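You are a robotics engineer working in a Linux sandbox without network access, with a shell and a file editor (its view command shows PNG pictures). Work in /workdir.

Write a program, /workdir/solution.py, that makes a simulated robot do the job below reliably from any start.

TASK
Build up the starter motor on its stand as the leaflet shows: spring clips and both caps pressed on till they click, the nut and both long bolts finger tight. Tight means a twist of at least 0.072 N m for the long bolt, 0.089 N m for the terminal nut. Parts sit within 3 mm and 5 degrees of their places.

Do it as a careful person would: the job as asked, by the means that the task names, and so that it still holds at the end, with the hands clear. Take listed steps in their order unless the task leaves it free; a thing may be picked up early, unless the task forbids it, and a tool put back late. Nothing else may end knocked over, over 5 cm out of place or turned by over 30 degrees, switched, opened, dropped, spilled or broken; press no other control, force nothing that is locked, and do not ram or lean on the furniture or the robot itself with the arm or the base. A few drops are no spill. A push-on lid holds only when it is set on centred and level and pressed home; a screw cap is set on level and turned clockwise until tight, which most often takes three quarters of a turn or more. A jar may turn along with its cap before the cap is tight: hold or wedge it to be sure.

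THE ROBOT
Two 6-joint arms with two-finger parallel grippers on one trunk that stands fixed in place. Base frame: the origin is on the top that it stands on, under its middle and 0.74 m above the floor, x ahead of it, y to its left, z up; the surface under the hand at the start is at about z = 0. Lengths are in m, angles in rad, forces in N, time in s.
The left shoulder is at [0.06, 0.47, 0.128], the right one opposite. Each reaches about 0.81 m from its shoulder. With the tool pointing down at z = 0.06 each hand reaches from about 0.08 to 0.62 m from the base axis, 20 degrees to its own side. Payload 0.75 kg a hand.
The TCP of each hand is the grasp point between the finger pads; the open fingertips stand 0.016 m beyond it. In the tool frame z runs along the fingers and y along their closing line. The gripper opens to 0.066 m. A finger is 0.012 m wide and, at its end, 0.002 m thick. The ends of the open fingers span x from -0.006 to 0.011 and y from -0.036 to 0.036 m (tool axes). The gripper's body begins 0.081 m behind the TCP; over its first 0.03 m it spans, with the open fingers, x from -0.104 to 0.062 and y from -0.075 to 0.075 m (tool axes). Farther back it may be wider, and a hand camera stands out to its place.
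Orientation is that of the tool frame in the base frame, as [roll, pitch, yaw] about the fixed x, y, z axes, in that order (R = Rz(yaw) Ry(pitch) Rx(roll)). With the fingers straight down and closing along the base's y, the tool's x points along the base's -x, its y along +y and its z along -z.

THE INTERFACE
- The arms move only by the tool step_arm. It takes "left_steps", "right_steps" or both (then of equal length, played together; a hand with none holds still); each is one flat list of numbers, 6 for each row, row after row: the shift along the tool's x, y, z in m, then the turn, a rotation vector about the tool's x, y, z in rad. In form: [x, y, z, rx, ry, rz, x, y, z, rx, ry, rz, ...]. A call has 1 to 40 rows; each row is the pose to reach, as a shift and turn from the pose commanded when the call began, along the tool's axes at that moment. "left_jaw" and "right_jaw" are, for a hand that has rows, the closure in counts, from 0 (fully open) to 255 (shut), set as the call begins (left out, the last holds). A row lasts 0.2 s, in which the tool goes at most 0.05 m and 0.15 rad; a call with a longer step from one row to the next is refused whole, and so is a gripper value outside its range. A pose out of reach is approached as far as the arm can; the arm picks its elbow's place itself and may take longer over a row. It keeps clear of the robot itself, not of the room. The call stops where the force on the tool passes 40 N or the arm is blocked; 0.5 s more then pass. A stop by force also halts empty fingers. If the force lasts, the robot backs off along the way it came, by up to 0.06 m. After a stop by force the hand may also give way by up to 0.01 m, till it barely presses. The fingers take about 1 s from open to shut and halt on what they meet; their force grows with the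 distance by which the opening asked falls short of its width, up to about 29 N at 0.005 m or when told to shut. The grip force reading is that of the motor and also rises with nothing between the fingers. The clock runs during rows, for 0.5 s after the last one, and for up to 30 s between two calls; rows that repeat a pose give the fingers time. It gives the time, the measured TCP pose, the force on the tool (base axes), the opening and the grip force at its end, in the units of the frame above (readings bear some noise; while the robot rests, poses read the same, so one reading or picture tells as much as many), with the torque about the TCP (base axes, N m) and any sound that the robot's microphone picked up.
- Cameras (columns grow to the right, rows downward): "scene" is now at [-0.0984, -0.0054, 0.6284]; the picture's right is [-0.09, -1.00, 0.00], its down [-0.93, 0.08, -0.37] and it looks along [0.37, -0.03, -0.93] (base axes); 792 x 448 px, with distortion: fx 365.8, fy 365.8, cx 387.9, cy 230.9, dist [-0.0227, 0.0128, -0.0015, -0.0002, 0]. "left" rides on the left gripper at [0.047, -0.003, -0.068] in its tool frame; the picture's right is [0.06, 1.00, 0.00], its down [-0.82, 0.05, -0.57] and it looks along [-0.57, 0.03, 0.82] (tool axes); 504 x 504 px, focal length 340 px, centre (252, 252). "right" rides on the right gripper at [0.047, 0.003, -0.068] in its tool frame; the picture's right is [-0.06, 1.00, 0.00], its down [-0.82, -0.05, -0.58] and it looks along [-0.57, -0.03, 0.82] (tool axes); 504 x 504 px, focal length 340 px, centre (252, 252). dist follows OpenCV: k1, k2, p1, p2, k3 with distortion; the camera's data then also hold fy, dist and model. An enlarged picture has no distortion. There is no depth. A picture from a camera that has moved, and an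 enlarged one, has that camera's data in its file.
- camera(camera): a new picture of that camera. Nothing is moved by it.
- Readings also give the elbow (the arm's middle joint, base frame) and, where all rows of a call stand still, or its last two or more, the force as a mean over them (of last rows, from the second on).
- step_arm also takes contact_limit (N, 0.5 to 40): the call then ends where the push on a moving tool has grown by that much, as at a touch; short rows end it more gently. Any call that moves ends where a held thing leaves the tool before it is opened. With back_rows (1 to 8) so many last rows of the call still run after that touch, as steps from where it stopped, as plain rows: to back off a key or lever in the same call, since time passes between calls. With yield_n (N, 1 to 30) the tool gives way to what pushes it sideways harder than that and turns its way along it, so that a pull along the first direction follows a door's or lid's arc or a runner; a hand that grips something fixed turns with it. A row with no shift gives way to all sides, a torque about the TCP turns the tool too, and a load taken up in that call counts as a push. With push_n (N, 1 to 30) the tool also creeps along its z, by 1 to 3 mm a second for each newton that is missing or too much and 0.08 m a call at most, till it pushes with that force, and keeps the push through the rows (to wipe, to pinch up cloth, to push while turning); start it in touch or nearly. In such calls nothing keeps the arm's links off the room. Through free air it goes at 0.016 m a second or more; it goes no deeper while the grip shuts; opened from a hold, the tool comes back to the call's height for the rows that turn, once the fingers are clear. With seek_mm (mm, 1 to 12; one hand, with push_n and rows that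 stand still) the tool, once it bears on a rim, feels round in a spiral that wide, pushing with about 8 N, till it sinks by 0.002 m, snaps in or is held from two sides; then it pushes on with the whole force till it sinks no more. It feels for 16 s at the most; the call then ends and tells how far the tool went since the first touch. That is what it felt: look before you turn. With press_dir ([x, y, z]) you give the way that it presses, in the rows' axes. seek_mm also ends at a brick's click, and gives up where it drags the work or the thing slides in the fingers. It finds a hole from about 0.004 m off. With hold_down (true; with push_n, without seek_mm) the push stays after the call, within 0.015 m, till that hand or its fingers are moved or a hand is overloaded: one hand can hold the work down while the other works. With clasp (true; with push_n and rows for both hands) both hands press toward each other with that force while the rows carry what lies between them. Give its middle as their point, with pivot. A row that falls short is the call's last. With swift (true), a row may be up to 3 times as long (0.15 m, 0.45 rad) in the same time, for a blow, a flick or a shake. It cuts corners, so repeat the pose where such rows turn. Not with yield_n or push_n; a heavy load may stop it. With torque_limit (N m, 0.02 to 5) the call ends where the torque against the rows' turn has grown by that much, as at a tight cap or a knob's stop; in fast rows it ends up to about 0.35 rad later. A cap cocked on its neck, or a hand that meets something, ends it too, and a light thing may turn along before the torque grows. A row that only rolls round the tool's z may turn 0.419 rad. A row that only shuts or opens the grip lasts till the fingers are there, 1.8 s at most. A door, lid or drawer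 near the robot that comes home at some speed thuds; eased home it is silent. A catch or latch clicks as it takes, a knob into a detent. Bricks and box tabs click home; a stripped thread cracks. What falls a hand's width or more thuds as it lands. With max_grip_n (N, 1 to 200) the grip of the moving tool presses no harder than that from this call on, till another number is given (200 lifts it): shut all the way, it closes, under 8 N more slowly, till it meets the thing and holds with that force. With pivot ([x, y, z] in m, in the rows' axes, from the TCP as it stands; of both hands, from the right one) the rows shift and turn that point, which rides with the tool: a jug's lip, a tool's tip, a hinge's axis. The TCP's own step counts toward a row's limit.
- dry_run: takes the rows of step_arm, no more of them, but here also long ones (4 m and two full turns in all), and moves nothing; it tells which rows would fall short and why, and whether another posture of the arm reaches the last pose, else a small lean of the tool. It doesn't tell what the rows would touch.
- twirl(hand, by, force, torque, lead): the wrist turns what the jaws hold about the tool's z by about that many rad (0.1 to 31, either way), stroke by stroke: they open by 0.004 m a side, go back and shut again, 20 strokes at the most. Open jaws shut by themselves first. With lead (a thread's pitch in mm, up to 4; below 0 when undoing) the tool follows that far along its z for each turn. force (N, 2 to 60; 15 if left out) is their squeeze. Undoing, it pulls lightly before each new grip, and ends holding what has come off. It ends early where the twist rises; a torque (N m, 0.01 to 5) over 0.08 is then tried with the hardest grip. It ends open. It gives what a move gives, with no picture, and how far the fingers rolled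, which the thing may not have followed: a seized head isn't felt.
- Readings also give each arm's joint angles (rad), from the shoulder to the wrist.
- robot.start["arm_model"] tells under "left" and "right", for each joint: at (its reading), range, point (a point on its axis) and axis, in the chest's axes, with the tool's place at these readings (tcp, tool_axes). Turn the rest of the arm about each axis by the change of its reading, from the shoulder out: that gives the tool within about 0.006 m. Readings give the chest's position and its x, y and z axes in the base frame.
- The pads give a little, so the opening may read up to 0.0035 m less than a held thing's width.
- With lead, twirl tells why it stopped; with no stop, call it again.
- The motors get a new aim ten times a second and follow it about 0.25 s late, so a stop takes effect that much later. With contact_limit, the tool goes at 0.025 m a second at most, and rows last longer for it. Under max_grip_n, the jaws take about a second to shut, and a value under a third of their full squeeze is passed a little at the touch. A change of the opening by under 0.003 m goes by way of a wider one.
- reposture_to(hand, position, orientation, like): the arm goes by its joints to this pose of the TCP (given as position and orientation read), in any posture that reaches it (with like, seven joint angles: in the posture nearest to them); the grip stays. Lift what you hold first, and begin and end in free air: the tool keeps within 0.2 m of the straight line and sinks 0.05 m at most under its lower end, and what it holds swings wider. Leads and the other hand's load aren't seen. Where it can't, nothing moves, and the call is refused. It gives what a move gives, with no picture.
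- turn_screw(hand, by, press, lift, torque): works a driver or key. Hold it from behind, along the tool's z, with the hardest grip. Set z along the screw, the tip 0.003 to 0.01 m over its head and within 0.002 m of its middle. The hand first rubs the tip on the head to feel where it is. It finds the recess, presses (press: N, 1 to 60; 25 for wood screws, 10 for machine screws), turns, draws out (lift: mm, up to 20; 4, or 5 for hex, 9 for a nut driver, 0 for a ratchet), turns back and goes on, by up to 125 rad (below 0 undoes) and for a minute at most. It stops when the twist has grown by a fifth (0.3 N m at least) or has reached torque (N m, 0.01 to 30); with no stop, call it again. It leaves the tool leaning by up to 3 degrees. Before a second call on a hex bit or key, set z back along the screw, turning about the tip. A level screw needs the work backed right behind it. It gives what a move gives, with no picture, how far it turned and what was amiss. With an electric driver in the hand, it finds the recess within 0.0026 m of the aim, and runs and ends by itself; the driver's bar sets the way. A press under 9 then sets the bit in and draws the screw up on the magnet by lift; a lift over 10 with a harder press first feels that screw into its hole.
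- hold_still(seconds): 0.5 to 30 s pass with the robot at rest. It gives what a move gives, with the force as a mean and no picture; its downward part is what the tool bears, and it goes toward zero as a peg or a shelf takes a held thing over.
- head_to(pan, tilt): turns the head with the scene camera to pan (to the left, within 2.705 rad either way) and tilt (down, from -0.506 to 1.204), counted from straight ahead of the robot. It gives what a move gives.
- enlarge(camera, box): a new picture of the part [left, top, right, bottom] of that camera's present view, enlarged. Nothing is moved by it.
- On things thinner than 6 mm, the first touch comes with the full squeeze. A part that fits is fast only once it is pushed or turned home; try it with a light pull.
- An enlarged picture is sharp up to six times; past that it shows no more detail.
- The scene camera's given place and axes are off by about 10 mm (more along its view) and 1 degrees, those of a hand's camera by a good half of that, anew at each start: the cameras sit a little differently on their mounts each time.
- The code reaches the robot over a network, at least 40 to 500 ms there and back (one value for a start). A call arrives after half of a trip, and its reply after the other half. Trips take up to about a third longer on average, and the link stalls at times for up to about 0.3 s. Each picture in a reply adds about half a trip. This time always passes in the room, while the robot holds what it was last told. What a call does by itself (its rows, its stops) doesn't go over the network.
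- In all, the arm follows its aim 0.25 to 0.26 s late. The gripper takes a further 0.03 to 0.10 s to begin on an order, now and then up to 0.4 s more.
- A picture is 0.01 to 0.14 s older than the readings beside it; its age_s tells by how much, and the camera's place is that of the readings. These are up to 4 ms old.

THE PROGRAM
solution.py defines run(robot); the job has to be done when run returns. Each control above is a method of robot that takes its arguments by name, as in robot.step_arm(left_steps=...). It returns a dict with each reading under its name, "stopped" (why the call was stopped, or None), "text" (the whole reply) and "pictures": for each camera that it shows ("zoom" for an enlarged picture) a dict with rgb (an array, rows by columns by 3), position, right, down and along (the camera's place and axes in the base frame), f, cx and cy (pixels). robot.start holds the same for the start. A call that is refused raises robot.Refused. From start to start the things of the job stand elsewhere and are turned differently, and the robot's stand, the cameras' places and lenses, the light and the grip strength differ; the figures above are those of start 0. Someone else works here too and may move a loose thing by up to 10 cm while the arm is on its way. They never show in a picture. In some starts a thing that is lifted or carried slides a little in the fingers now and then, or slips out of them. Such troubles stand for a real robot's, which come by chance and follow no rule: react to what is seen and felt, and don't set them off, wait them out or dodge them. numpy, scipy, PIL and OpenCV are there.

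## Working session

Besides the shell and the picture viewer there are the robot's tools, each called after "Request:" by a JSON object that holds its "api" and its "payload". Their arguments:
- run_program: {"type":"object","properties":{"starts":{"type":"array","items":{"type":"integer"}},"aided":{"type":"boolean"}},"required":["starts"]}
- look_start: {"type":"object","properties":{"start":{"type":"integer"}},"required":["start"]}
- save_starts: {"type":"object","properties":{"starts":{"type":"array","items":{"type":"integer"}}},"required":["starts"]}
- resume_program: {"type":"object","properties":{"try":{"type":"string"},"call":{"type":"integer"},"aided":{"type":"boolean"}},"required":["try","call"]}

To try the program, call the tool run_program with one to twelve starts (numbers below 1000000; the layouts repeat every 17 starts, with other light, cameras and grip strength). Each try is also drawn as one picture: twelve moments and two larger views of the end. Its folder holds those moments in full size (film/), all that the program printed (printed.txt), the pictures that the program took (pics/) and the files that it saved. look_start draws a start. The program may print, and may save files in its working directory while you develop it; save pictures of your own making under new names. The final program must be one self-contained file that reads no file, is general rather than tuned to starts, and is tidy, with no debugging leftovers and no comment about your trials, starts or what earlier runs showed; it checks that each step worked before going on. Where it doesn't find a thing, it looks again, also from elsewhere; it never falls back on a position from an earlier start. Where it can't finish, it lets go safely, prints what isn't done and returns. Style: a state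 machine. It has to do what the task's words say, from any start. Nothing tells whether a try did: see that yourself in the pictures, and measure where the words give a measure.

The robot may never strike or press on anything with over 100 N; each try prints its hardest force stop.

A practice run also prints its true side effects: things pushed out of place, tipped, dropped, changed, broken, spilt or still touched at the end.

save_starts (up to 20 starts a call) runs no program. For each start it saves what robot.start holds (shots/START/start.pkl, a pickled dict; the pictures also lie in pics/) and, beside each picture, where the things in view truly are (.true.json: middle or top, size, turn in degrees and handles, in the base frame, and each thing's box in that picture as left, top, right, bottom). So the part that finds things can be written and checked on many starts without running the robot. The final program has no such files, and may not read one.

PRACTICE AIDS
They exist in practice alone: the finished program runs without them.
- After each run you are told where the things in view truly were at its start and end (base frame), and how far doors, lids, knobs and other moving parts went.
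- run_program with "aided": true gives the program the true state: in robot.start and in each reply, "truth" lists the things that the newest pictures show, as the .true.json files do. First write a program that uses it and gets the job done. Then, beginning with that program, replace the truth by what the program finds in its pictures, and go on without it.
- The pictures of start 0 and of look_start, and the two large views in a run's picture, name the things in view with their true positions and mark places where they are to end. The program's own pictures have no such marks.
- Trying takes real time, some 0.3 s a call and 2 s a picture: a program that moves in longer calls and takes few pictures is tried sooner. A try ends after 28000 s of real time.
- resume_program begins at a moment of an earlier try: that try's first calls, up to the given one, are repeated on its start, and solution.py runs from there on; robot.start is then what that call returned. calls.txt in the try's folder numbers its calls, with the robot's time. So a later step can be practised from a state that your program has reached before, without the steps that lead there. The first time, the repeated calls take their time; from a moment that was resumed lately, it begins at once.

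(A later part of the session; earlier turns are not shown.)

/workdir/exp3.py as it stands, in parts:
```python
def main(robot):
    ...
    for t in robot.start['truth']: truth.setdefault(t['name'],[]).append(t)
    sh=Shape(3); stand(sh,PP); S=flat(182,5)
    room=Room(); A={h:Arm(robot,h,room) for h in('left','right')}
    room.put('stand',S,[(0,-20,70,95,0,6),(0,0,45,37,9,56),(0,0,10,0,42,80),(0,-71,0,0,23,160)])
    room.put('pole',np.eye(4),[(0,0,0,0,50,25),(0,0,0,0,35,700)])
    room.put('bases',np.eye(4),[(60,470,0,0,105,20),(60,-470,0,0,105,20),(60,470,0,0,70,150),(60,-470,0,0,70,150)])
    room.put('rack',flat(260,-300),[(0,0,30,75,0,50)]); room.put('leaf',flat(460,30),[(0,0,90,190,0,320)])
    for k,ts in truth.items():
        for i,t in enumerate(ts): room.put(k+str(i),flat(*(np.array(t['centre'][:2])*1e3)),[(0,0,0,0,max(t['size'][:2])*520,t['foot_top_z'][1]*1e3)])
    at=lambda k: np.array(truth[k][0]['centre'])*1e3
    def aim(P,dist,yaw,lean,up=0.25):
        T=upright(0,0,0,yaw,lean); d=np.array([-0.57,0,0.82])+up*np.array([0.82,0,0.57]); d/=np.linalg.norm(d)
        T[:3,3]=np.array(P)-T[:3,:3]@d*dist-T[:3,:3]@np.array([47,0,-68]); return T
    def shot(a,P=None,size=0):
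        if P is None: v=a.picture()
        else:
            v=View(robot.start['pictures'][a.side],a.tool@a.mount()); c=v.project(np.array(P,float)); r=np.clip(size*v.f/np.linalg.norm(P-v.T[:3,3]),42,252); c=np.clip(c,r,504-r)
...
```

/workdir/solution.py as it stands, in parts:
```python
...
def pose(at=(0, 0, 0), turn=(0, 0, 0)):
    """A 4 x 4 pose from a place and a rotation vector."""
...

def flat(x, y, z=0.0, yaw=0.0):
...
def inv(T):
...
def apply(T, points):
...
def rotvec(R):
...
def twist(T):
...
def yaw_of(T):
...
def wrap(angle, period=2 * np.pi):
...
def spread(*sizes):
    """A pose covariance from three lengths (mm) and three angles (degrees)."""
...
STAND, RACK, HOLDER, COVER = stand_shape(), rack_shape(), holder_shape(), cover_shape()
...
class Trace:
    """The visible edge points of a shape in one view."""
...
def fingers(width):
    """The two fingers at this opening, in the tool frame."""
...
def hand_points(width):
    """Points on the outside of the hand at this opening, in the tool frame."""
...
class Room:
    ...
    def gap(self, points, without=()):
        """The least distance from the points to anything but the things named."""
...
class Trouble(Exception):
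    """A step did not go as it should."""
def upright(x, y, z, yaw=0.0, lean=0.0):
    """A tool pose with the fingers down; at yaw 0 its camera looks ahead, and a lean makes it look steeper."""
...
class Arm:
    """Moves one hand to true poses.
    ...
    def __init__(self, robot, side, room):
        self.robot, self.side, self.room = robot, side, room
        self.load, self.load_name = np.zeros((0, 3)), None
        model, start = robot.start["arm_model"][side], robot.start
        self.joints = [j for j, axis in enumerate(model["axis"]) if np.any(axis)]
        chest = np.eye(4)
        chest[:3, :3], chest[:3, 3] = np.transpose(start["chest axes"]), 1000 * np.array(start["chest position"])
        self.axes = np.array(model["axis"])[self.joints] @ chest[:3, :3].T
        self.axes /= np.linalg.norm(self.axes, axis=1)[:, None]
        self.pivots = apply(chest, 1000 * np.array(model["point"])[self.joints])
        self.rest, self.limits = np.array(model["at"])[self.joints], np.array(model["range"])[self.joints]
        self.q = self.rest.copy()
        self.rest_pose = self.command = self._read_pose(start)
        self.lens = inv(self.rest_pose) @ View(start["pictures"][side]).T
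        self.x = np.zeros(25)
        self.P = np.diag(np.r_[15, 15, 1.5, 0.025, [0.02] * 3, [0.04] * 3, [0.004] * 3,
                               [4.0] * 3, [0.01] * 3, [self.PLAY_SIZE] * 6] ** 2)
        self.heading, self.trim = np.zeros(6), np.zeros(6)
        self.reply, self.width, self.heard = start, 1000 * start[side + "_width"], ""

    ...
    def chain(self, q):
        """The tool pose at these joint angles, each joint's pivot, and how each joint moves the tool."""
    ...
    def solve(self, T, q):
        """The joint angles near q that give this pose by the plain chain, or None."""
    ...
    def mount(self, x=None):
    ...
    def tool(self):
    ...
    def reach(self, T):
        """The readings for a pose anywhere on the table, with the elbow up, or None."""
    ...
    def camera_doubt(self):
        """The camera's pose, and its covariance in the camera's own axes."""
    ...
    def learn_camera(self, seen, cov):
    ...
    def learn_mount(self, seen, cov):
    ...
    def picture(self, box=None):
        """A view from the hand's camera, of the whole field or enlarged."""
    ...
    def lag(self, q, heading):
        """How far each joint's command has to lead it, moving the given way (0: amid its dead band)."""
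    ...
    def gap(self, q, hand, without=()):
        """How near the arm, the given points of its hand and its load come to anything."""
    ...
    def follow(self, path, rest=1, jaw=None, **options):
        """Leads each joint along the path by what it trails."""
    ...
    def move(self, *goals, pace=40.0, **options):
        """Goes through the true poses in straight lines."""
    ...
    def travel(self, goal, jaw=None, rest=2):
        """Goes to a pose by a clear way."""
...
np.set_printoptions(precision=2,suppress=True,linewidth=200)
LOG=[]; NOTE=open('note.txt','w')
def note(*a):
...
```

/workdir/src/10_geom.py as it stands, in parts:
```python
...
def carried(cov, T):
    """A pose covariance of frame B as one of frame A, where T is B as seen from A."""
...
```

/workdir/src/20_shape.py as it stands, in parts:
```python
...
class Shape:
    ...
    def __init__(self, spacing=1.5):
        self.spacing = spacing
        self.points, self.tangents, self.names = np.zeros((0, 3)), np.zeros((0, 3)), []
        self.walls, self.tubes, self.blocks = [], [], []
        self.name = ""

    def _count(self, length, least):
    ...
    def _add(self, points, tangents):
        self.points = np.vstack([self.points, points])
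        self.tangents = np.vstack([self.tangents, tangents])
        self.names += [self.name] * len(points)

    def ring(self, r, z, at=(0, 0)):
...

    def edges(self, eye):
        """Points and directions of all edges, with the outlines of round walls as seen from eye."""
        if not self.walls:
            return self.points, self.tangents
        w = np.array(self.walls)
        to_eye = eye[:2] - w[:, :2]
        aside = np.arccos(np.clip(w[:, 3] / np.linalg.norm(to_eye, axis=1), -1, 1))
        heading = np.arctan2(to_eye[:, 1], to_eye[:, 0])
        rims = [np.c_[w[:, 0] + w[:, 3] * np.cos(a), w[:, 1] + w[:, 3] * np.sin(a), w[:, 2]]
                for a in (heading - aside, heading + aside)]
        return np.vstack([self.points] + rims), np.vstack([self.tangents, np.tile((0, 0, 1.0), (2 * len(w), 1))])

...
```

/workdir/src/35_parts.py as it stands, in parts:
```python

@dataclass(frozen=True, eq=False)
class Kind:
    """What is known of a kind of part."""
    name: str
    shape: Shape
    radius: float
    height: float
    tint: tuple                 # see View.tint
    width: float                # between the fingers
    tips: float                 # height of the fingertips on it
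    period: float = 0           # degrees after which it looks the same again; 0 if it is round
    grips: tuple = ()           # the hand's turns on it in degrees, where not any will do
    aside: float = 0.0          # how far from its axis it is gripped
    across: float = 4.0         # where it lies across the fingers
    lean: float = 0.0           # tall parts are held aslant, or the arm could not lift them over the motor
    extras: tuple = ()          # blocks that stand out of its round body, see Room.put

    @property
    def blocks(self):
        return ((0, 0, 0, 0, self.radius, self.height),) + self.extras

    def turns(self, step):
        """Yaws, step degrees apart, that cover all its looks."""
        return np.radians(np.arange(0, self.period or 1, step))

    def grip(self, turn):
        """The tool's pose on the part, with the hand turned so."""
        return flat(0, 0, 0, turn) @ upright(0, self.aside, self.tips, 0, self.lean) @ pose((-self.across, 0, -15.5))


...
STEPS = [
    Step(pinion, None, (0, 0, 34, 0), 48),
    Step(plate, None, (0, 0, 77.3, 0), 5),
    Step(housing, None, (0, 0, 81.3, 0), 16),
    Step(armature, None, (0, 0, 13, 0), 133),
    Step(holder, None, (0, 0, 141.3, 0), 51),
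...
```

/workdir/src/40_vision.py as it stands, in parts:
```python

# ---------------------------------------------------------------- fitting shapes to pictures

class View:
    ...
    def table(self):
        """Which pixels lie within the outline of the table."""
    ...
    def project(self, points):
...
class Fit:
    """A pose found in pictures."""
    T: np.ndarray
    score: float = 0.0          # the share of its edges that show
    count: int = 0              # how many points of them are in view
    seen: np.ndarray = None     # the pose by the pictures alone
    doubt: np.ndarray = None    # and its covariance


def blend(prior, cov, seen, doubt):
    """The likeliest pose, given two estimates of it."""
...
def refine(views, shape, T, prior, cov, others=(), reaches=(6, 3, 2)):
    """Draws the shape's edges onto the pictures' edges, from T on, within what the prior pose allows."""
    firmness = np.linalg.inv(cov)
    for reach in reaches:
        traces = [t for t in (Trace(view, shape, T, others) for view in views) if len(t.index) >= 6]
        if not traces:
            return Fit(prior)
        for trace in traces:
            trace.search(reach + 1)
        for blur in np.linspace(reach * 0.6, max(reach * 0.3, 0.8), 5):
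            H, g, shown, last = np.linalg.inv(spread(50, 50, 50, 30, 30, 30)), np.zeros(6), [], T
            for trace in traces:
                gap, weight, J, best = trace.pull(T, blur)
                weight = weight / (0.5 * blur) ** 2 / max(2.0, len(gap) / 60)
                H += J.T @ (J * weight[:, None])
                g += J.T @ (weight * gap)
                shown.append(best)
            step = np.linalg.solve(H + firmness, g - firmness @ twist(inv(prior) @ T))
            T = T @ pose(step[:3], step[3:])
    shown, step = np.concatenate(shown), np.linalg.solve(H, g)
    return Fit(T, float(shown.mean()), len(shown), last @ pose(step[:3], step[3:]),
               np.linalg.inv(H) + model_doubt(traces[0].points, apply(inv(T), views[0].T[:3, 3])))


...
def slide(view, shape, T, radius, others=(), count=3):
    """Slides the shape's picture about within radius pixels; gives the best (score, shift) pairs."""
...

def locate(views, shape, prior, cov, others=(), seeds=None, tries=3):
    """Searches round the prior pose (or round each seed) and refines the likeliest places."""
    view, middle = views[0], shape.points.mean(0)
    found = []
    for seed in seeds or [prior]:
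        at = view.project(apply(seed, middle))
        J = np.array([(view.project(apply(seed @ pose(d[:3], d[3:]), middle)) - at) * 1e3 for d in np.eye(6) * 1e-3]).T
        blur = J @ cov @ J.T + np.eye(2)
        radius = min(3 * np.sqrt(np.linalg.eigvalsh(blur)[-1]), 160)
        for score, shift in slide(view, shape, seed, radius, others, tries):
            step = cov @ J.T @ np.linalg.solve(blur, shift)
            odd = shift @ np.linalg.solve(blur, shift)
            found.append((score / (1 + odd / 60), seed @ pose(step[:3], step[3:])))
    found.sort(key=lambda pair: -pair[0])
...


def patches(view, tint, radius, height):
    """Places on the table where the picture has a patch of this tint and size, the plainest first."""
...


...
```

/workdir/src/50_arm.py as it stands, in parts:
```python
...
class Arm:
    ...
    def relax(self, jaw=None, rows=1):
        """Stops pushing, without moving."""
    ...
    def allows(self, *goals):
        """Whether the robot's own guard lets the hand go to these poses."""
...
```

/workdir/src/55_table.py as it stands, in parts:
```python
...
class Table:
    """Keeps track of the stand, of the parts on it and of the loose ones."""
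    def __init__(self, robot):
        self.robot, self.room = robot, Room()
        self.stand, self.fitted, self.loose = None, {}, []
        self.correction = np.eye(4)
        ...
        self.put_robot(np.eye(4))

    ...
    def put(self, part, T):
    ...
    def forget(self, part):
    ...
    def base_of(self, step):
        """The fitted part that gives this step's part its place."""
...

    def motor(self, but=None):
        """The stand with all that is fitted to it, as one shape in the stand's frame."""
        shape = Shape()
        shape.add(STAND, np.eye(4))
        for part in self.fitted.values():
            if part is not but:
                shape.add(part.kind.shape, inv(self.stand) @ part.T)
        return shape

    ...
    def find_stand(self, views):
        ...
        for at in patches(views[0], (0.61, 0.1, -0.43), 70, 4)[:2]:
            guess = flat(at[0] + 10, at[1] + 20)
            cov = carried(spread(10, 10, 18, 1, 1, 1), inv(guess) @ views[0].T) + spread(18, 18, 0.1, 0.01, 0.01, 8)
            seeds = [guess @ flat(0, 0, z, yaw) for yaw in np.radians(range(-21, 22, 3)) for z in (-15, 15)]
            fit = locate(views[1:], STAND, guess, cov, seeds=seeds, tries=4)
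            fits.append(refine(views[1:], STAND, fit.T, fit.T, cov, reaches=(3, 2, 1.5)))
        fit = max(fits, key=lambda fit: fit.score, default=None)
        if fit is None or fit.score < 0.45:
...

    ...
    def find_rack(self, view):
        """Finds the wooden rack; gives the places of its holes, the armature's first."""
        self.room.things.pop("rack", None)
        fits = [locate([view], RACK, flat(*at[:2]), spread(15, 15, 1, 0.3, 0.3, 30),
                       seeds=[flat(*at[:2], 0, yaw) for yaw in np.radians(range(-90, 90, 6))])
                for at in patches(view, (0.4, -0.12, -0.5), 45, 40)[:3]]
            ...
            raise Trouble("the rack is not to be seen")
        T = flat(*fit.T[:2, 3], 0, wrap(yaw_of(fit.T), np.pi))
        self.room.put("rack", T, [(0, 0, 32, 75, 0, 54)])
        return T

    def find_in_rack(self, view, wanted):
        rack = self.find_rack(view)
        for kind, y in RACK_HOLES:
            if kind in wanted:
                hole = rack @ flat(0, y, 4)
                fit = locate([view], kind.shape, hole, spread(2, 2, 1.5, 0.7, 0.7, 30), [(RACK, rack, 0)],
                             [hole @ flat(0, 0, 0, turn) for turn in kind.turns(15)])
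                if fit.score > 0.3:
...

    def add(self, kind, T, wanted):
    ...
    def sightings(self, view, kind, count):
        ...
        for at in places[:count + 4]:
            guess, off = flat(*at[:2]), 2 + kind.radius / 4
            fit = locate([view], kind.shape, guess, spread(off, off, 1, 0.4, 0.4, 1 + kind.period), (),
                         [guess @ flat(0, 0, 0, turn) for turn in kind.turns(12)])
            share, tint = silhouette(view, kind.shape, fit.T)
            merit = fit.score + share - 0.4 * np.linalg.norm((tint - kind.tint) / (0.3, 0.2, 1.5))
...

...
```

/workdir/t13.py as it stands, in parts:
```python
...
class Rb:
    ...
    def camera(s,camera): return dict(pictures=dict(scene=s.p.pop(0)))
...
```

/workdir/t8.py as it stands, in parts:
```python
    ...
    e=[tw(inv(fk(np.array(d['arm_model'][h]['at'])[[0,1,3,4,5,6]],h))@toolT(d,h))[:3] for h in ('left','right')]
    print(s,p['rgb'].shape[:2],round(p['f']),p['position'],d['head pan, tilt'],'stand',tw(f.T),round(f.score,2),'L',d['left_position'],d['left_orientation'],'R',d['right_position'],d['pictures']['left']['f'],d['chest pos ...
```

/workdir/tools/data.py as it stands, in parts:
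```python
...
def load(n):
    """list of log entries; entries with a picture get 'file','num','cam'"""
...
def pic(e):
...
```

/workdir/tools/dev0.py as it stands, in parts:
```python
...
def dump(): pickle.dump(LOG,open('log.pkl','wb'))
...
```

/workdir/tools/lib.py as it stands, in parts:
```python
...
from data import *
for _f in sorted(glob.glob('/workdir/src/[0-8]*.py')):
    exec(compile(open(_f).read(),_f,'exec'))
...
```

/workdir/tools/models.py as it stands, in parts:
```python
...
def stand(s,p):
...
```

```bash
cd /workdir && python - <<'E'
s=open('src/40_vision.py').read()
a=s.index('def locate('); b=s.index('def patches(')
s=s[:a]+'''def locate(views, shape, prior, cov, others=(), turns=(0,), tries=3):
    """Searches round the prior pose, turned each of the given ways, and refines the likeliest places."""
    view, middle = views[0], shape.points.mean(0)
    found = []
    for turn in turns:
        seed, doubt = prior @ flat(0, 0, 0, turn), carried(cov, flat(0, 0, 0, -turn))
        at = view.project(apply(seed, middle))
        J = np.array([(view.project(apply(seed @ pose(d[:3], d[3:]), middle)) - at) * 1e3 for d in np.eye(6) * 1e-3]).T
        blur = J @ doubt @ J.T + np.eye(2)
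        radius = min(3 * np.sqrt(np.linalg.eigvalsh(blur)[-1]), 160)
        for score, shift in slide(view, shape, seed, radius, others, tries):
            step = doubt @ J.T @ np.linalg.solve(blur, shift)
            odd = shift @ np.linalg.solve(blur, shift)
            found.append((score / (1 + odd / 60), seed @ pose(step[:3], step[3:]), seed, doubt))
    found.sort(key=lambda one: -one[0])
    fits = [refine(views, shape, T, seed, doubt, others) for _, T, seed, doubt in found[:tries]]
    return max(fits, key=lambda fit: fit.score, default=Fit(prior, prior))


'''+s[b:]
s=s.replace('''    T: np.ndarray
    score''','''    prior: np.ndarray
    T: np.ndarray
    score''').replace("return Fit(prior)","return Fit(prior, prior)").replace("return Fit(T, float(","return Fit(prior, T, float(")
open('src/40_vision.py','w').write(s)
s=open('src/55_table.py').read()
s=s.replace('''            guess = flat(at[0] + 10, at[1] + 20)
            cov = carried(spread(10, 10, 18, 1, 1, 1), inv(guess) @ views[0].T) + spread(18, 18, 0.1, 0.01, 0.01, 8)
            seeds = [guess @ flat(0, 0, z, yaw) for yaw in np.radians(range(-21, 22, 3)) for z in (-15, 15)]
            fit = locate(views[1:], STAND, guess, cov, seeds=seeds, tries=4)
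            fits.append(refine(views[1:], STAND, fit.T, fit.T, cov, reaches=(3, 2, 1.5)))
''','''            for guess in (flat(at[0] + 10, at[1] + 20, z) for z in (-15, 15)):
                cov = carried(spread(10, 10, 18, 1, 1, 1), inv(guess) @ views[0].T) + spread(18, 18, 0.1, 0.01, 0.01, 4)
                fit = locate(views[1:], STAND, guess, cov, turns=np.radians(range(-21, 22, 3)))
                fits.append(refine(views[1:], STAND, fit.T, fit.T, cov, reaches=(3, 2, 1.5)))
''')
s=s.replace('''spread(15, 15, 1, 0.3, 0.3, 30),
                       seeds=[flat(*at[:2], 0, yaw) for yaw in np.radians(range(-90, 90, 6))])''','''spread(15, 15, 1, 0.3, 0.3, 8), turns=np.radians(range(-90, 90, 6)))''')
s=s.replace('''spread(2, 2, 1.5, 0.7, 0.7, 30), [(RACK, rack, 0)],
                             [hole @ flat(0, 0, 0, turn) for turn in kind.turns(15)])''','''spread(2, 2, 1.5, 0.7, 0.7, 10), [(RACK, rack, 0)], kind.turns(15))''')
s=s.replace('''            guess, off = flat(*at[:2]), 2 + kind.radius / 4
            fit = locate([view], kind.shape, guess, spread(off, off, 1, 0.4, 0.4, 1 + kind.period), (),
                         [guess @ flat(0, 0, 0, turn) for turn in kind.turns(12)])
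''','''            off = 2 + kind.radius / 4
            fit = locate([view], kind.shape, flat(*at[:2]), spread(off, off, 1, 0.4, 0.4, 10), turns=kind.turns(10), tries=4)
''')
open('src/55_table.py','w').write(s)

s=open('src/35_parts.py').read()
s=s.replace('''    def grip(self, turn):
        """The tool's pose on the part, with the hand turned so."""
        return flat(0, 0, 0, turn) @ upright(0, self.aside, self.tips, 0, self.lean) @ pose((-self.across, 0, -15.5))
''','''    def grip(self, turn, lean):
        """The tool's pose on the part, with the hand turned and leaning so."""
        return flat(0, 0, 0, turn) @ upright(0, self.aside, self.tips, 0, lean) @ pose((-self.across, 0, -FINGERTIPS))
''')
s=s.replace('''    extras: tuple = ()  ''','''    weight: float = 0.0         # N
    extras: tuple = ()  ''')
s=s.replace('@dataclass(frozen=True, eq=False)\nclass Kind:','FINGERTIPS = 15.5\n\n\n@dataclass(frozen=True, eq=False)\nclass Kind:')
open('src/35_parts.py','w').write(s)
s=open('src/20_shape.py').read()
s=s.replace('self.points, self.tangents, self.names = np.zeros((0, 3)), np.zeros((0, 3)), []','self.points, self.tangents = np.zeros((0, 3)), np.zeros((0, 3))').replace('        self.name = ""\n','').replace('        self.names += [self.name] * len(points)\n','')
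s=s.replace('''    def edges(self, eye):''','''    def outside(self):
        """A few points on its outside."""
        a = np.arange(8) * np.pi / 4
        rims = [np.c_[x + r * np.cos(a), y + r * np.sin(a), z + 0 * a] for x, y, z0, z1, _, r in self.tubes for z in (z0, z1)]
        return np.vstack(rims + [self.points[::len(self.points) // 30 + 1]])

    def edges(self, eye):''')
open('src/20_shape.py','w').write(s)
E
cp src/20_shape.py /tmp/shape_new.py
cat > src/58_hand.py <<'E'


# ---------------------------------------------------------------- one hand, its camera and what it holds

class Hand(Arm):
    """An arm that looks at things and holds a part; hold is that part's pose in the tool frame."""

    def __init__(self, robot, side, table):
        super().__init__(robot, side, table.room)
        self.table, self.sign = table, 1 if side == "left" else -1
        self.part = self.hold = None
        self.calibrated = False

    def park(self):
        self.travel(upright(210, 330 * self.sign, 290, -0.6 * self.sign), rest=0)

    def facing(self, point, distance, yaw, lean):
        """The tool pose from which the camera sees a point a little above its picture's middle."""
        T = upright(0, 0, 0, yaw, lean)
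        T[:3, 3] = point - apply(T @ self.lens, (0, -0.15 * distance, distance))
        return T

    def screens(self):
        """What the hand itself hides from its camera."""
        held = [(self.part.kind.shape, self.tool @ self.hold, 0.8)] if self.part else []
        return [(fingers(self.width), self.tool, 1.2 if self.calibrated else 6)] + held

    def sight(self, view, shape, T, cov, others=(), turns=(0,), least=0.3):
        """Finds a thing that is expected at T and learns from it where the camera is. Gives its pose or None."""
        view.T, doubt = self.camera_doubt()
        doubt = carried(doubt + spread(0.4, 0.4, 0.4, 0.15, 0.15, 0.15), inv(T) @ view.T)
        fit = locate([view], shape, T, cov + doubt, self.screens() + list(others), turns)
        log("sight", self, view, shape, fit, self.screens() + list(others))
        if fit.score < least:
            return None
        expected, before = fit.prior if cov[5, 5] > 0.01 else T, inv(view.T) @ fit.seen
        self.learn_camera(expected @ inv(before), carried(fit.doubt + cov, before))
        view.T = self.camera_doubt()[0]
        return blend(expected, cov, view.T @ before, fit.doubt)

    def sight_motor(self, view, others=()):
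        turns = (0,) if self.calibrated else (-0.04, 0, 0.04)
        return self.sight(view, self.table.motor(), self.table.stand, spread(*[0.03] * 6), others, turns) is not None

    def sight_fingers(self, view):
        """Learns from the fingers how the camera sits on the hand."""
        view.T = self.mount()
        fit = locate([view], fingers(self.width), np.eye(4), carried(self.P[self.MOUNT, self.MOUNT], view.T))
        log("fingers", self, view, fingers(self.width), fit, ())
        if fit.score > 0.4:
            self.learn_mount(inv(fit.seen) @ view.T, carried(fit.doubt, inv(view.T)))

    def sight_held(self, view, cov):
        """Finds the held part between the fingers; cov tells how it may have moved there, in tool axes."""
        view.T, shape = self.mount(), self.part.kind.shape
        cov = carried(cov, inv(self.hold) @ pose((self.part.kind.across, 0, FINGERTIPS - 2)))
        others = [(fingers(self.width), np.eye(4), 0.6)]
        fit = locate([view], shape, self.hold, cov, others)
        log("held", self, view, shape, fit, others)
        if fit.score > 0.3:
            self.carry(self.part, blend(self.hold, cov, fit.seen, fit.doubt))
        return fit.score > 0.3

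    def calibrate(self):
        """Looks at the motor from several sides."""
        top = max([81] + [part.T[2, 3] + part.kind.height for part in self.table.fitted.values()])
        middle, seen = apply(self.table.stand, (0, -15, top - 10)), 0
        for yaw, lean, distance in ((0, 0.1, 300), (1.5, 0.1, 260), (1.3, -0.35, 260), (-1.0, 0.3, 250), (2.4, 0.1, 240),
                                    (0.6, -0.3, 200), (0.2, -0.1, 170), (1.6, -0.1, 170)):
            goal = self.facing(middle, distance, -self.sign * yaw, lean)
            q = self.reach(goal)
            if seen < 5 and q is not None and self.gap(q, hand_points(self.OPEN)) > 12:
                self.travel(goal, self.OPEN)
                view = self.picture()
                if seen in (0, 3):
                    self.sight_fingers(view)
                seen += self.sight_motor(view)
        if seen < 3:
            raise Trouble(f"the {self.side} hand does not see the stand")
        self.calibrated = True

    def carry(self, part, hold=None):
        """Notes what the hand holds, and how."""
        self.part, self.hold = part, hold
        self.load = apply(hold, part.kind.shape.outside()) if part else np.zeros((0, 3))
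        self.weight = part.kind.weight if part else 0.0

    def grips(self):
        """Whether the fingers are as far apart as the part is wide."""
        return -4.5 < self.width - self.part.kind.width < 3 and self.width > 0.4

    def clearance(self, goal, opening, without=()):
        """The room that the hand has at a pose and on its way down to it; None if it cannot get there."""
        ways = [self.reach(flat(0, 0, rise) @ goal) for rise in (0, 15, 35)]
        if any(q is None for q in ways):
            return None
        return min(self.gap(q, hand_points(opening), ("table", *without)) for q in ways) - 0.3 * abs(ways[0][5])

    def lower(self, goal, point=(0, 0, 0)):
        """Goes down to a pose in free air, the last of it slowly and without turning back."""
        for rise, pace in ((12, 12), (4, 4)):
            if self.tool[2, 3] > goal[2, 3] + rise + 3:
                self.move(flat(0, 0, rise) @ goal, pace=pace)
        self.move(goal, pace=3)
        log("lowered", self, self.miss(goal, point))
E
cat > src/60_job.py <<'E'


# ---------------------------------------------------------------- the job

class Job:
    """A state machine: each state is a method that does one thing, checks it and names the next state."""

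    def __init__(self, robot):
        self.robot, self.table = robot, Table(robot)
        self.hands = {side: Hand(robot, side, self.table) for side in ("left", "right")}
        self.todo = list(STEPS)
        self.hand = self.part = self.grip = self.opening = self.turn = None

    @property
    def step(self):
        return self.todo[0]

    def run(self, state):
        while state:
            checkpoint(self, state)
            try:
                state = state()
            except Trouble as trouble:
                state = self.recover(trouble)

    def prepare(self):
        self.robot.head_to(pan=0, tilt=1.2)
        self.table.room.put("unseen", np.eye(4), [(200, 0, 300, 450, 0, 200)])
        for hand in self.hands.values():
            hand.park()
        del self.table.room.things["unseen"]
        return self.survey

    def survey(self):
        for hand in self.hands.values():
            if np.linalg.norm(hand.miss(hand.parking)) > 40:
                hand.park()
        missing = self.table.survey([step.kind for step in self.todo])
        log("survey", self, missing)
        return self.choose

    def choose(self):
        """Takes the part for the next step, and the hand on its side."""
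        if not self.todo:
            return self.finish
        parts = [part for part in self.table.loose if part.kind is self.step.kind]
        if not parts:
            raise Trouble(f"the {self.step.kind.name} is not to be seen")
        self.part = max(parts, key=lambda part: self.table.room.gap(part.T[None, :3, 3] + (0, 0, 10), (part, "table")))
        hand = self.hands["left" if self.part.T[1, 3] > 0 else "right"]
        if self.hand not in (None, hand):
            self.hand.park()
        self.hand = hand
        if not hand.calibrated:
            hand.calibrate()
        return self.approach

    def best_grip(self):
        """The grip and the opening that leave the hand most room at the part."""
        hand, kind, ranked = self.hand, self.part.kind, []
        for lean in (0, -0.2, 0.2, -0.4, 0.4)[:1 if kind.lean else None]:
            for turn in np.radians(kind.grips or range(0, 360, 30)):
                for spare in (20, 10):
                    grip, opening = kind.grip(turn, kind.lean + lean), min(kind.width + spare, hand.OPEN)
                    room = hand.clearance(self.part.T @ grip, opening, (self.part,))
                    if room is not None:
                        ranked.append((min(room, 8 + room / 10) - 10 * abs(lean) + spare / 5, grip, opening))
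        for merit, grip, opening in sorted(ranked, key=lambda one: -one[0])[:12]:
            answer = hand.allows(flat(0, 0, 40) @ self.part.T @ grip, self.part.T @ grip)
            log("grip", self, merit, answer)
            if "every row" in answer:
                return grip, opening
        raise Trouble(f"the {kind.name} is out of reach")

    def approach(self):
        """Goes over the part and finds it with the hand's camera."""
        hand, part, kind = self.hand, self.part, self.part.kind
        self.grip, self.opening = self.best_grip()
        for _ in range(3):
            hand.travel(flat(0, 0, max(40, kind.height - kind.tips + 10)) @ part.T @ self.grip, self.opening)
            before, slant = part.T, 1.5 if kind.lean else 0.1
            seen = hand.sight(hand.picture(), kind.shape, part.T, spread(3, 3, 0.2 + slant / 3, slant, slant, 8), self.table.screens(part), kind.turns(10))
            if seen is None:
                raise Trouble(f"the {kind.name} is not where it was")
            turn = wrap(yaw_of(seen) - yaw_of(before), np.radians(kind.period)) if kind.period else 0
            self.table.put(part, seen @ flat(0, 0, 0, wrap(yaw_of(before) + turn - yaw_of(seen))))
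            log("part", self, before, part.T)
            if abs(turn) < 0.25 and np.linalg.norm((part.T - before)[:2, 3]) < 8:
                return self.grasp
            self.grip, self.opening = self.best_grip()
        raise Trouble(f"the {kind.name} is not clearly seen")

    def grasp(self):
        hand, part = self.hand, self.part
        goal = part.T @ self.grip
        hand.lower(goal, (0, 0, FINGERTIPS))
        hand.relax(jaw=0)
        self.table.forget(part)
        hand.carry(part, inv(hand.tool) @ part.T)
        hand.hold[1, 3] = inv(self.grip)[1, 3]
        log("grasped", self, hand.width)
        if not hand.grips():
            raise Trouble(f"the fingers missed the {part.kind.name}")
        hand.move(flat(0, 0, 65 if part.kind.lean else 30) @ goal, pace=12, rest=2)
        log("lifted", self, hand.miss(flat(0, 0, 65 if part.kind.lean else 30) @ goal))
        if not hand.grips() or not hand.sight_held(hand.picture(), spread(1.5, 0.7, 1.5, 3, 4, 2)):
            raise Trouble(f"the {part.kind.name} is not in the hand")
        return self.bring

    def goal(self, rise=0.0):
        """The tool pose that has the held part so far over its seat."""
        return flat(0, 0, rise) @ self.table.seat(self.step) @ flat(0, 0, 0, self.turn) @ inv(self.hand.hold)

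    def bring(self):
        """Carries the part over its seat, turned the way that suits the hand best."""
        hand, step, ranked = self.hand, self.step, []
        period = step.kind.period if step.kind.period >= 180 else 15
        for self.turn in np.radians(range(0, 360, period)):
            goal = self.goal()
            ways = [hand.reach(self.goal(rise)) for rise in (step.entry + 20, 0)]
            if all(q is not None for q in ways):
                facing = np.arctan2(-goal[1, 0], -goal[0, 0]) - yaw_of(self.table.stand)
                off = min([abs(wrap(facing - aim)) for aim in np.radians(step.aims)], default=0)
                ranked.append((-5 * off - abs(ways[1][5]), self.turn))
        if not ranked:
            raise Trouble(f"the place of the {step.kind.name} is out of reach")
        self.turn = max(ranked)[1]
        hand.travel(self.goal(step.entry + 10))
        return self.align

    def look_at_seat(self, cov):
        hand, base = self.hand, self.table.base_of(self.step)
        view = hand.picture()
        if not hand.grips() or not hand.sight_held(view, cov):
            raise Trouble(f"the {self.part.kind.name} is no longer in the hand")
        hand.sight_motor(view)
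        if base:
            seen = hand.sight(view, base.kind.shape, base.T, spread(0.3, 0.3, 0.2, 0.15, 0.15, 0.4), self.table.screens(base))
            if seen is not None:
                self.table.put(base, seen)

    def align(self):
        """Lines the part up with its seat by what the camera shows of both."""
        hand, step = self.hand, self.step
        for rise in (6, 3, 2):
            self.look_at_seat(spread(1, 0.4, 1, 1.5, 2, 1))
            goal = self.goal(step.entry + rise)
            off, turn = hand.miss(goal, hand.hold[:3, 3]), rotvec(goal @ inv(hand.tool))
            log("align", self, off, np.degrees(turn))
            hand.move(goal, pace=4)
            if np.hypot(*off[:2]) < 1.5 and np.linalg.norm(turn) < 0.03:
                break
        return self.insert

    def insert(self):
        """Lowers the part by stages, and stops where it does not follow."""
        hand, step = self.hand, self.step
        foot = hand.hold[:3, 3]
        hand.move(self.goal(step.entry + 1), pace=3)
        log("entry", self, hand.miss(self.goal(step.entry + 1), foot))
        for rise in np.linspace(step.entry, 0, int(step.entry / 8) + 2)[1:]:
            hand.move(self.goal(rise), pace=3, push=0)
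            miss = hand.miss(self.goal(rise), foot)
            log("stage", self, rise, miss)
            if miss[2] < -4:
                break
        for force in (3, 6) + (12, 20) * step.click:
            hand.move(self.goal(rise), pace=3, push=force)
            log("pushed", self, force, hand.miss(self.goal(), foot), hand.reply["text"].splitlines()[-1])
        hand.picture()
        return self.release

    def release(self):
        hand, part = self.hand, self.part
        hand.relax()
        T = hand.tool @ hand.hold
        hand.carry(None)
        hand.relax(jaw=part.kind.width + 9)
        self.table.put(part, T)
        hand.move(flat(0, 0, max(35, part.kind.height - part.kind.tips + 10)) @ hand.tool, pace=10, rest=2)
        return self.verify

    def verify(self):
        hand, part, step = self.hand, self.part, self.step
        view = hand.picture()
        hand.sight_motor(view, [(part.kind.shape, part.T, 1.5)])
        seen = hand.sight(view, part.kind.shape, part.T, spread(1, 1, 2, 1.5, 1.5, 3), self.table.screens(part))
        seat = self.table.seat(step) @ flat(0, 0, 0, self.turn)
        log("verify", self, seat, part.T, seen)
        if seen is None:
            raise Trouble(f"the {part.kind.name} is not to be seen in its place")
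        self.table.put(part, flat(*seen[:3, 3], yaw_of(seen)))
        self.table.fitted[step] = part
        self.todo.pop(0)
        return self.choose

    def recover(self, trouble):
        log("trouble", self, trouble)
        return None

    def finish(self):
        for hand in self.hands.values():
            hand.park()
E
python - <<'E'
s=open('/workdir/src/58_hand.py').read()
s=s.replace('''        self.calibrated = False

    def park(self):
        self.travel(upright(210, 330 * self.sign, 290, -0.6 * self.sign), rest=0)
''','''        self.calibrated = False
        self.parking = upright(210, 330 * self.sign, 290, -0.6 * self.sign)

    def park(self):
        self.travel(self.parking, rest=0)
''')
open('/workdir/src/58_hand.py','w').write(s)
s=open('/workdir/src/55_table.py').read()
s=s.replace('''    def motor(self, but=None):''','''    def screens(self, part):
        """The things near a part that may hide some of it."""
        things = [(other.kind.shape, other.T) for other in [*self.loose, *self.fitted.values()] if other is not part]
        things += [(STAND, self.stand), (RACK, self.rack)]
        return [(shape, T, -0.2) for shape, T in things if np.linalg.norm((T - part.T)[:2, 3]) < 130]

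    def motor(self):''')
s=s.replace('''            if part is not but:
                shape.add(''','''            shape.add(''')
s=s.replace("self.stand, self.fitted, self.loose = None, {}, []","self.stand, self.rack, self.fitted, self.loose = None, None, {}, []")
s=s.replace('''        T = flat(*fit.T[:2, 3], 0, wrap(yaw_of(fit.T), np.pi))
        self.room.put("rack", T, [(0, 0, 32, 75, 0, 54)])
        return T
''','''        self.rack = flat(*fit.T[:2, 3], 0, wrap(yaw_of(fit.T), np.pi))
        self.room.put("rack", self.rack, [(0, 0, 32, 75, 0, 54)])
''')
s=s.replace("        rack = self.find_rack(view)\n","        self.find_rack(view)\n").replace("hole = rack @","hole = self.rack @").replace("[(RACK, rack, 0)]","[(RACK, self.rack, 0)]")
s=s.replace('''"""Finds the wooden rack; gives the places of its holes, the armature's first."""''','''"""Finds the wooden rack that holds the armature and the bolts."""''')
open('/workdir/src/55_table.py','w').write(s)
E
cat > tools/dev.py <<'E'


# ---------------------------------------------------------------- development only
import pickle, time, traceback, io, base64, zlib
np.set_printoptions(precision=1,suppress=True,linewidth=200)
LOG=[]; FITS=[]; CK={}; NOTE=open('note.txt','w'); CTX={'job':None,'t':0}
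NAMES={id(v):k for k,v in list(globals().items()) if isinstance(v,(Shape,Kind))}
def note(*a):
    print(LOG[-1]['n'] if LOG else 0,*a,file=NOTE); NOTE.flush()
def tw(T):
    t=twist(T); return np.r_[t[:3],np.degrees(t[3:])].round(2)
class Rec:
    def __init__(s,robot,n=0): s.r=robot; s.start=robot.start; s.n=n; s.Refused=robot.Refused; s.keep('start',{},robot.start)
    def keep(s,name,k,r):
        e={a:b for a,b in r.items() if a not in('pictures','arm_model')}
        e['pictures']={c:{a:b for a,b in p.items() if a!='rgb'} for c,p in r.get('pictures',{}).items()}
        CTX['t']=r.get('time_s',CTX['t'])
        if 'truth' in r: CTX['truth']=r['truth']
        LOG.append(dict(n=s.n,call=name,args=dict(k),reply=e,wall=time.time()))
    def __getattr__(s,name):
        def f(**k):
            s.n+=1
            r=getattr(s.r,name)(**k); s.keep(name,k,r)
            if r.get('stopped'): note('STOPPED',name,r['stopped'])
            odd=[l for l in r.get('text','').splitlines() if not l.startswith(('left_','right_','time_s','chest','head pan','left joints','right joints','stops so','every row','taken'))]
            if odd and name not in('camera','enlarge','dry_run'): note('  said:',' | '.join(odd)[:400])
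            return r
        return f
def fmt(x):
    if isinstance(x,np.ndarray): return str(tw(x) if x.shape==(4,4) else x)
    if isinstance(x,(float,np.floating)): return f'{x:.1f}'
    if isinstance(x,list): return str([getattr(k,'name',k) for k in x])
    return str(x)
def truth_of(job,T):
    """nearest true thing, in the stand's frame of this run"""
    if not CTX.get('truth'): return ''
    W=job.table.stand@inv(flat(185.5,5))
    t=min(CTX['truth'],key=lambda t:np.linalg.norm(apply(W,(t['centre'][0]*1e3,t['centre'][1]*1e3,t['foot_top_z'][0]*1e3))-T[:3,3]))
    return f"TRUE {t['name'][-8:]} {np.array(t['centre'][:2])*1e3-(185.5,5)} z{[round(1e3*z) for z in t['foot_top_z']]} yaw {t['yaw']} tilt {t['tilt']}"
def log(what,who,*a):
    if what in('sight','held','fingers'):
        view,shape,fit,others=a; nm=NAMES.get(id(shape),'fingers' if what=='fingers' else 'motor')
        FITS.append(dict(n=LOG[-1]['n'],what=what,name=nm,cam=view.T.copy(),shape=shape if nm in('motor','fingers') else None,fit=dict(fit.__dict__),others=[(NAMES.get(id(o),who.width),U,g) for o,U,g in others]))
        if FITS[-1]['shape'] is not None: FITS[-1]['shape']=dict(shape.__dict__)
        d=inv(fit.prior)@fit.T
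        note('   ',what,nm,round(fit.score,2),fit.count,tw(d),'±',np.sqrt(np.diag(fit.doubt))[:5]*[1,1,1,57,57] if fit.doubt is not None else '')
    elif what=='verify':
        seat,T,seen=a; S=who.table.stand
        note(' ',what,'felt',tw(inv(flat(*seat[:3,3]))@T@inv(flat(0,0,0,yaw_of(seat)))),'seen',None if seen is None else tw(inv(flat(*seat[:3,3]))@seen@inv(flat(0,0,0,yaw_of(seat)))),truth_of(who,T))
    elif what=='part':
        note(' ',what,tw(inv(a[0])@a[1]),(inv(who.table.stand)@a[1])[:3,3],round(np.degrees(yaw_of(a[1]))),truth_of(who,a[1]))
    else: note(' ',what,*map(fmt,a))
class Pk(pickle.Pickler):
    def persistent_id(s,o):
        if isinstance(o,Rec): return ('robot',0)
        if isinstance(o,type) and globals().get(o.__name__) is o: return ('name',o.__name__)
        if isinstance(o,(Kind,Shape)) and id(o) in NAMES: return ('name',NAMES[id(o)])
        if isinstance(o,Step): return ('step',STEPS.index(o))
def checkpoint(job,state):
    b=io.BytesIO(); Pk(b).dump(job); CK[job.robot.n]=(state.__name__,len(STEPS)-len(job.todo),zlib.compress(b.getvalue()))
    note(f"[{CTX['t']:.0f}s]",state.__name__.upper(),job.todo[0].kind.name if job.todo and state.__name__=='choose' else '')
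    if STOP(job,state.__name__): raise SystemExit
    if state.__name__=='choose': save()
def save(): pickle.dump(LOG,open('log.pkl','wb')); pickle.dump(FITS,open('fits.pkl','wb')); pickle.dump(CK,open('ck.pkl','wb'))
def restore(blob,robot):
    class Un(pickle.Unpickler):
        def persistent_load(s,p): return robot if p[0]=='robot' else STEPS[p[1]] if p[0]=='step' else globals()[p[1]]
    return Un(io.BytesIO(zlib.decompress(blob))).load()
def run(robot):
    try:
        if RESUME:
            n,state,blob=RESUME; job=restore(base64.b64decode(blob),Rec(robot,n)); HOOK(job); job.run(getattr(job,state))
        else:
            job=Job(Rec(robot)); HOOK(job); job.run(job.prepare)
    except SystemExit: pass
    except Exception: note(traceback.format_exc()); print(traceback.format_exc()[-600:])
    finally: save()
RESUME=None
STOP=lambda job,state: False
HOOK=lambda job: None
E
cat > tools/mk.py <<'E'
"""mk.py [--stop N] [--resume rundir call] [--extra file]: development build"""
import sys,glob,pickle,base64
a=sys.argv[1:]; src=''.join(open(f).read() for f in sorted(glob.glob('/workdir/src/[1-6]*.py')))+open('/workdir/tools/dev.py').read()
if '--stop' in a: src+=f"STOP=lambda job,state: len(STEPS)-len(job.todo)>={a[a.index('--stop')+1]}\n"
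if '--resume' in a:
    d,n=a[a.index('--resume')+1:][:2]; d=glob.glob(f'/workdir/runs/{d}*')[0]; ck=pickle.load(open(d+'/ck.pkl','rb')); st,k,b=ck[int(n)]
    src+=f"RESUME=({n},{st!r},{base64.b64encode(b)!r})\n"; print(d,n,st,k)
if '--extra' in a: src+=open(a[a.index('--extra')+1]).read()
open('/workdir/solution.py','w').write(src)
E
sed -i 's#src/\[0-8\]\*#src/[0-6]*#' tools/lib.py; python t13.py 2 9; python tools/mk.py --stop 3; python -c "import solution"
```

```text
2 12.1 missing [] bad [('armature', array([5., 0.]))] [('grey ', -1, -259), ('red c', 43, -347), ('termi', 93, -164)]
  rack [ 260. -294.] 0.1
9 11.3 missing [] bad [('armature', array([4., 0.]))] [('red c', 132, -299), ('grey ', 32, -276), ('termi', 83, -139)]
  rack [ 259. -294.] -0.0
```

```bash
cd /workdir && cat > tools/fake.py <<'E'
"""kinematic stand-in for dry-running the job offline (reach errors, typos): fake.py START"""
import sys,pickle,json,numpy as np,os,time
sys.path.insert(0,'/workdir'); sys.path.insert(0,'/workdir/tools'); N=int(sys.argv[1]); os.makedirs(f'/tmp/fake{N}',exist_ok=True); os.chdir(f'/tmp/fake{N}')
from data import load,pic
import solution as S
from scipy.spatial.transform import Rotation
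real=S.locate
def locate(views,shape,prior,cov,others=(),turns=(0,),tries=3):
    if views[0].rgb.any(): return real(views,shape,prior,cov,others,turns,tries)
    t=S.Trace(views[0],shape,prior,others); return S.Fit(prior,prior,0.7 if len(t.index)>5 else 0,len(t.index),prior,S.spread(.2,.2,.2,.2,.2,.2))
S.locate=locate
S.HOOK=lambda job: globals().update(JOB=job)
class F:
    Refused=RuntimeError
    def __init__(s):
        s.start=pickle.load(open(f'/workdir/shots/{N}/start.pkl','rb')); s.pics=[pic(e) for e in load(f'/workdir/runs/011_start{N}') if 'file' in e]; s.k=0
        s.A={h:S.Arm(s,h,None) for h in('left','right')}; s.r=dict(s.start); s.cmd={h:a.command for h,a in s.A.items()}; s.r['time_s']=0
    def step_arm(s,**k):
        for h,a in s.A.items():
            if h+'_steps' in k:
                st=np.reshape(k[h+'_steps'],(-1,6)); d=np.diff(np.vstack([np.zeros(6),st]),axis=0)
                assert len(st)<=40 and np.linalg.norm(d[:,:3],axis=1).max()<=.05 and np.linalg.norm(d[:,3:],axis=1).max()<=.15,'row too long'
                for r in st:
                    T=s.cmd[h]@S.pose(r[:3]*1e3,r[3:]); q=a.solve(T,a.q); a.q=a.q if q is None else q
                s.cmd[h]=T; H=JOB.hands[h]; a.q=a.q-H.lag(a.q,H.heading); T=a.chain(a.q)[0]; s.r['time_s']+=0.8+0.2*len(st)
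                s.r[h+'_position']=T[:3,3]/1e3; s.r[h+'_orientation']=Rotation.from_matrix(T[:3,:3]).as_euler('xyz'); s.r[h+'_joint angles']=np.insert(a.q,2,0)
                if h+'_jaw' in k: s.r[h+'_width']=max(0.066*(1-k[h+'_jaw']/255),JOB.part.kind.width/1e3 if JOB.part else 0)
        return dict(s.r,pictures={})
    def camera(s,camera,name=None):
        if camera=='scene': p=s.pics[s.k%3]; s.k+=1
        else:
            p=dict(s.start['pictures'][camera]); a=s.A[camera]; T=a.chain(a.q)[0]@a.lens; p.update(position=T[:3,3]/1e3,right=T[:3,0],down=T[:3,1],along=T[:3,2]); p['rgb']=p['rgb']*0
        s.r['time_s']+=0.5
        return dict(stopped=None,text='',pictures={name or camera:p})
    def enlarge(s,camera,box): return s.camera(camera,'zoom')
    def dry_run(s,**k): return dict(stopped=None,text='every row is in reach')
    def __getattr__(s,n): return lambda **k: dict(s.r,pictures={})
t=time.time(); S.run(F()); print(len(S.LOG),'calls',round(time.time()-t),'s')
E
python tools/mk.py; python tools/fake.py 3; grep -v "^[0-9]*     " /tmp/fake3/note.txt | grep -E "CHOOSE|grip|trouble|Error|File" | head -60
```

```text
303 calls 35 s
6 [4s] CHOOSE drive pinion
18   grip 13.5 every row is in reach
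44 [66s] CHOOSE centre plate
45   grip 13.5 every row is in reach
65 [95s] CHOOSE field housing
66   grip 13.5 every row is in reach
88 [124s] CHOOSE armature
101   grip 13.5 every row is in reach
137 [204s] CHOOSE brush holder
139   grip 13.5 every row is in reach
165 [244s] CHOOSE terminal nut
167   grip 13.4 every row is in reach
188 [280s] CHOOSE brush
189   grip 13.5 every row is in reach
210 [311s] CHOOSE brush
211   grip 13.2 every row is in reach
232 [346s] CHOOSE brush
233   grip 13.4 every row is in reach
254 [378s] CHOOSE brush
255   grip 12.9 every row is in reach
277 [415s] CHOOSE spring clip
278   grip 13.5 every row is in reach
302   trouble the spring clip is not to be seen in its place
```

```bash
cd /workdir && python tools/mk.py --stop 3
```

```text
(no output)
```

Request:
{"api": "run_program", "payload": {"starts": [0], "aided": true}}

```text
start 0: the program ran to its end; ended at 133 s after 94 calls; force stops 0; side effects: none; picture: runs/012_start0/film.png
truly, at the start (base frame, m): drive pinion middle [0.243, 0.191, 0.022], turned -69.0 degrees; round centre plate middle [0.335, 0.28, 0.01], turned -79.0 degrees; field housing middle [0.116, 0.132, 0.032], turned -91.0 degrees; small armature middle [0.26, -0.253, 0.093], turned -90.0 degrees; strapped brush holder middle [0.167, 0.291, 0.008], turned -85.0 degrees; thrust collar middle [0.022, 0.072, 0.004], turned -88.0 degrees; eared end cover middle [0.035, 0.256, 0.023], turned -110.0 degrees; copper brush middle [0.143, -0.151, 0.008], turned -113.0 degrees; copper brush middle [0.138, -0.26, 0.008], turned -110.0 degrees; copper brush middle [0.075, -0.157, 0.008], turned -90.0 degrees; copper brush middle [0.133, -0.201, 0.008], turned -96.0 degrees; spring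 clip middle [0.076, -0.092, 0.012], turned -66.0 degrees; spring clip middle [0.182, -0.267, 0.012], turned -106.0 degrees; spring clip middle [0.058, -0.285, 0.012], turned -76.0 degrees; spring clip middle [0.174, -0.393, 0.012], turned -103.0 degrees; long bolt middle [0.26, -0.31, 0.063], turned -90.0 degrees
truly, at the end (base frame, m): drive pinion middle [0.185, 0.006, 0.056], turned -84.0 degrees; round centre plate middle [0.185, 0.005, 0.088], turned -153.0 degrees; field housing middle [0.185, 0.005, 0.114], turned -103.0 degrees; small armature middle [0.26, -0.253, 0.093], turned -90.0 degrees; strapped brush holder middle [0.167, 0.291, 0.008], turned -85.0 degrees; thrust collar middle [0.022, 0.072, 0.004], turned -88.0 degrees; eared end cover middle [0.035, 0.256, 0.023], turned -110.0 degrees; copper brush middle [0.143, -0.151, 0.008], turned -113.0 degrees; copper brush middle [0.138, -0.26, 0.008], turned -110.0 degrees; copper brush middle [0.075, -0.157, 0.008], turned -90.0 degrees; copper brush middle [0.133, -0.201, 0.008], turned -96.0 degrees; spring clip middle [0.076, -0.092, 0.012], turned -66.0 degrees; spring clip middle [0.182, -0.267, 0.012], turned -106.0 degrees; spring clip middle [0.058, -0.285, 0.012], turned -76.0 degrees; spring clip middle [0.174, -0.393, 0.012], turned -103.0 degrees; long bolt middle [0.26, -0.31, 0.063], turned -90.0 degrees
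```

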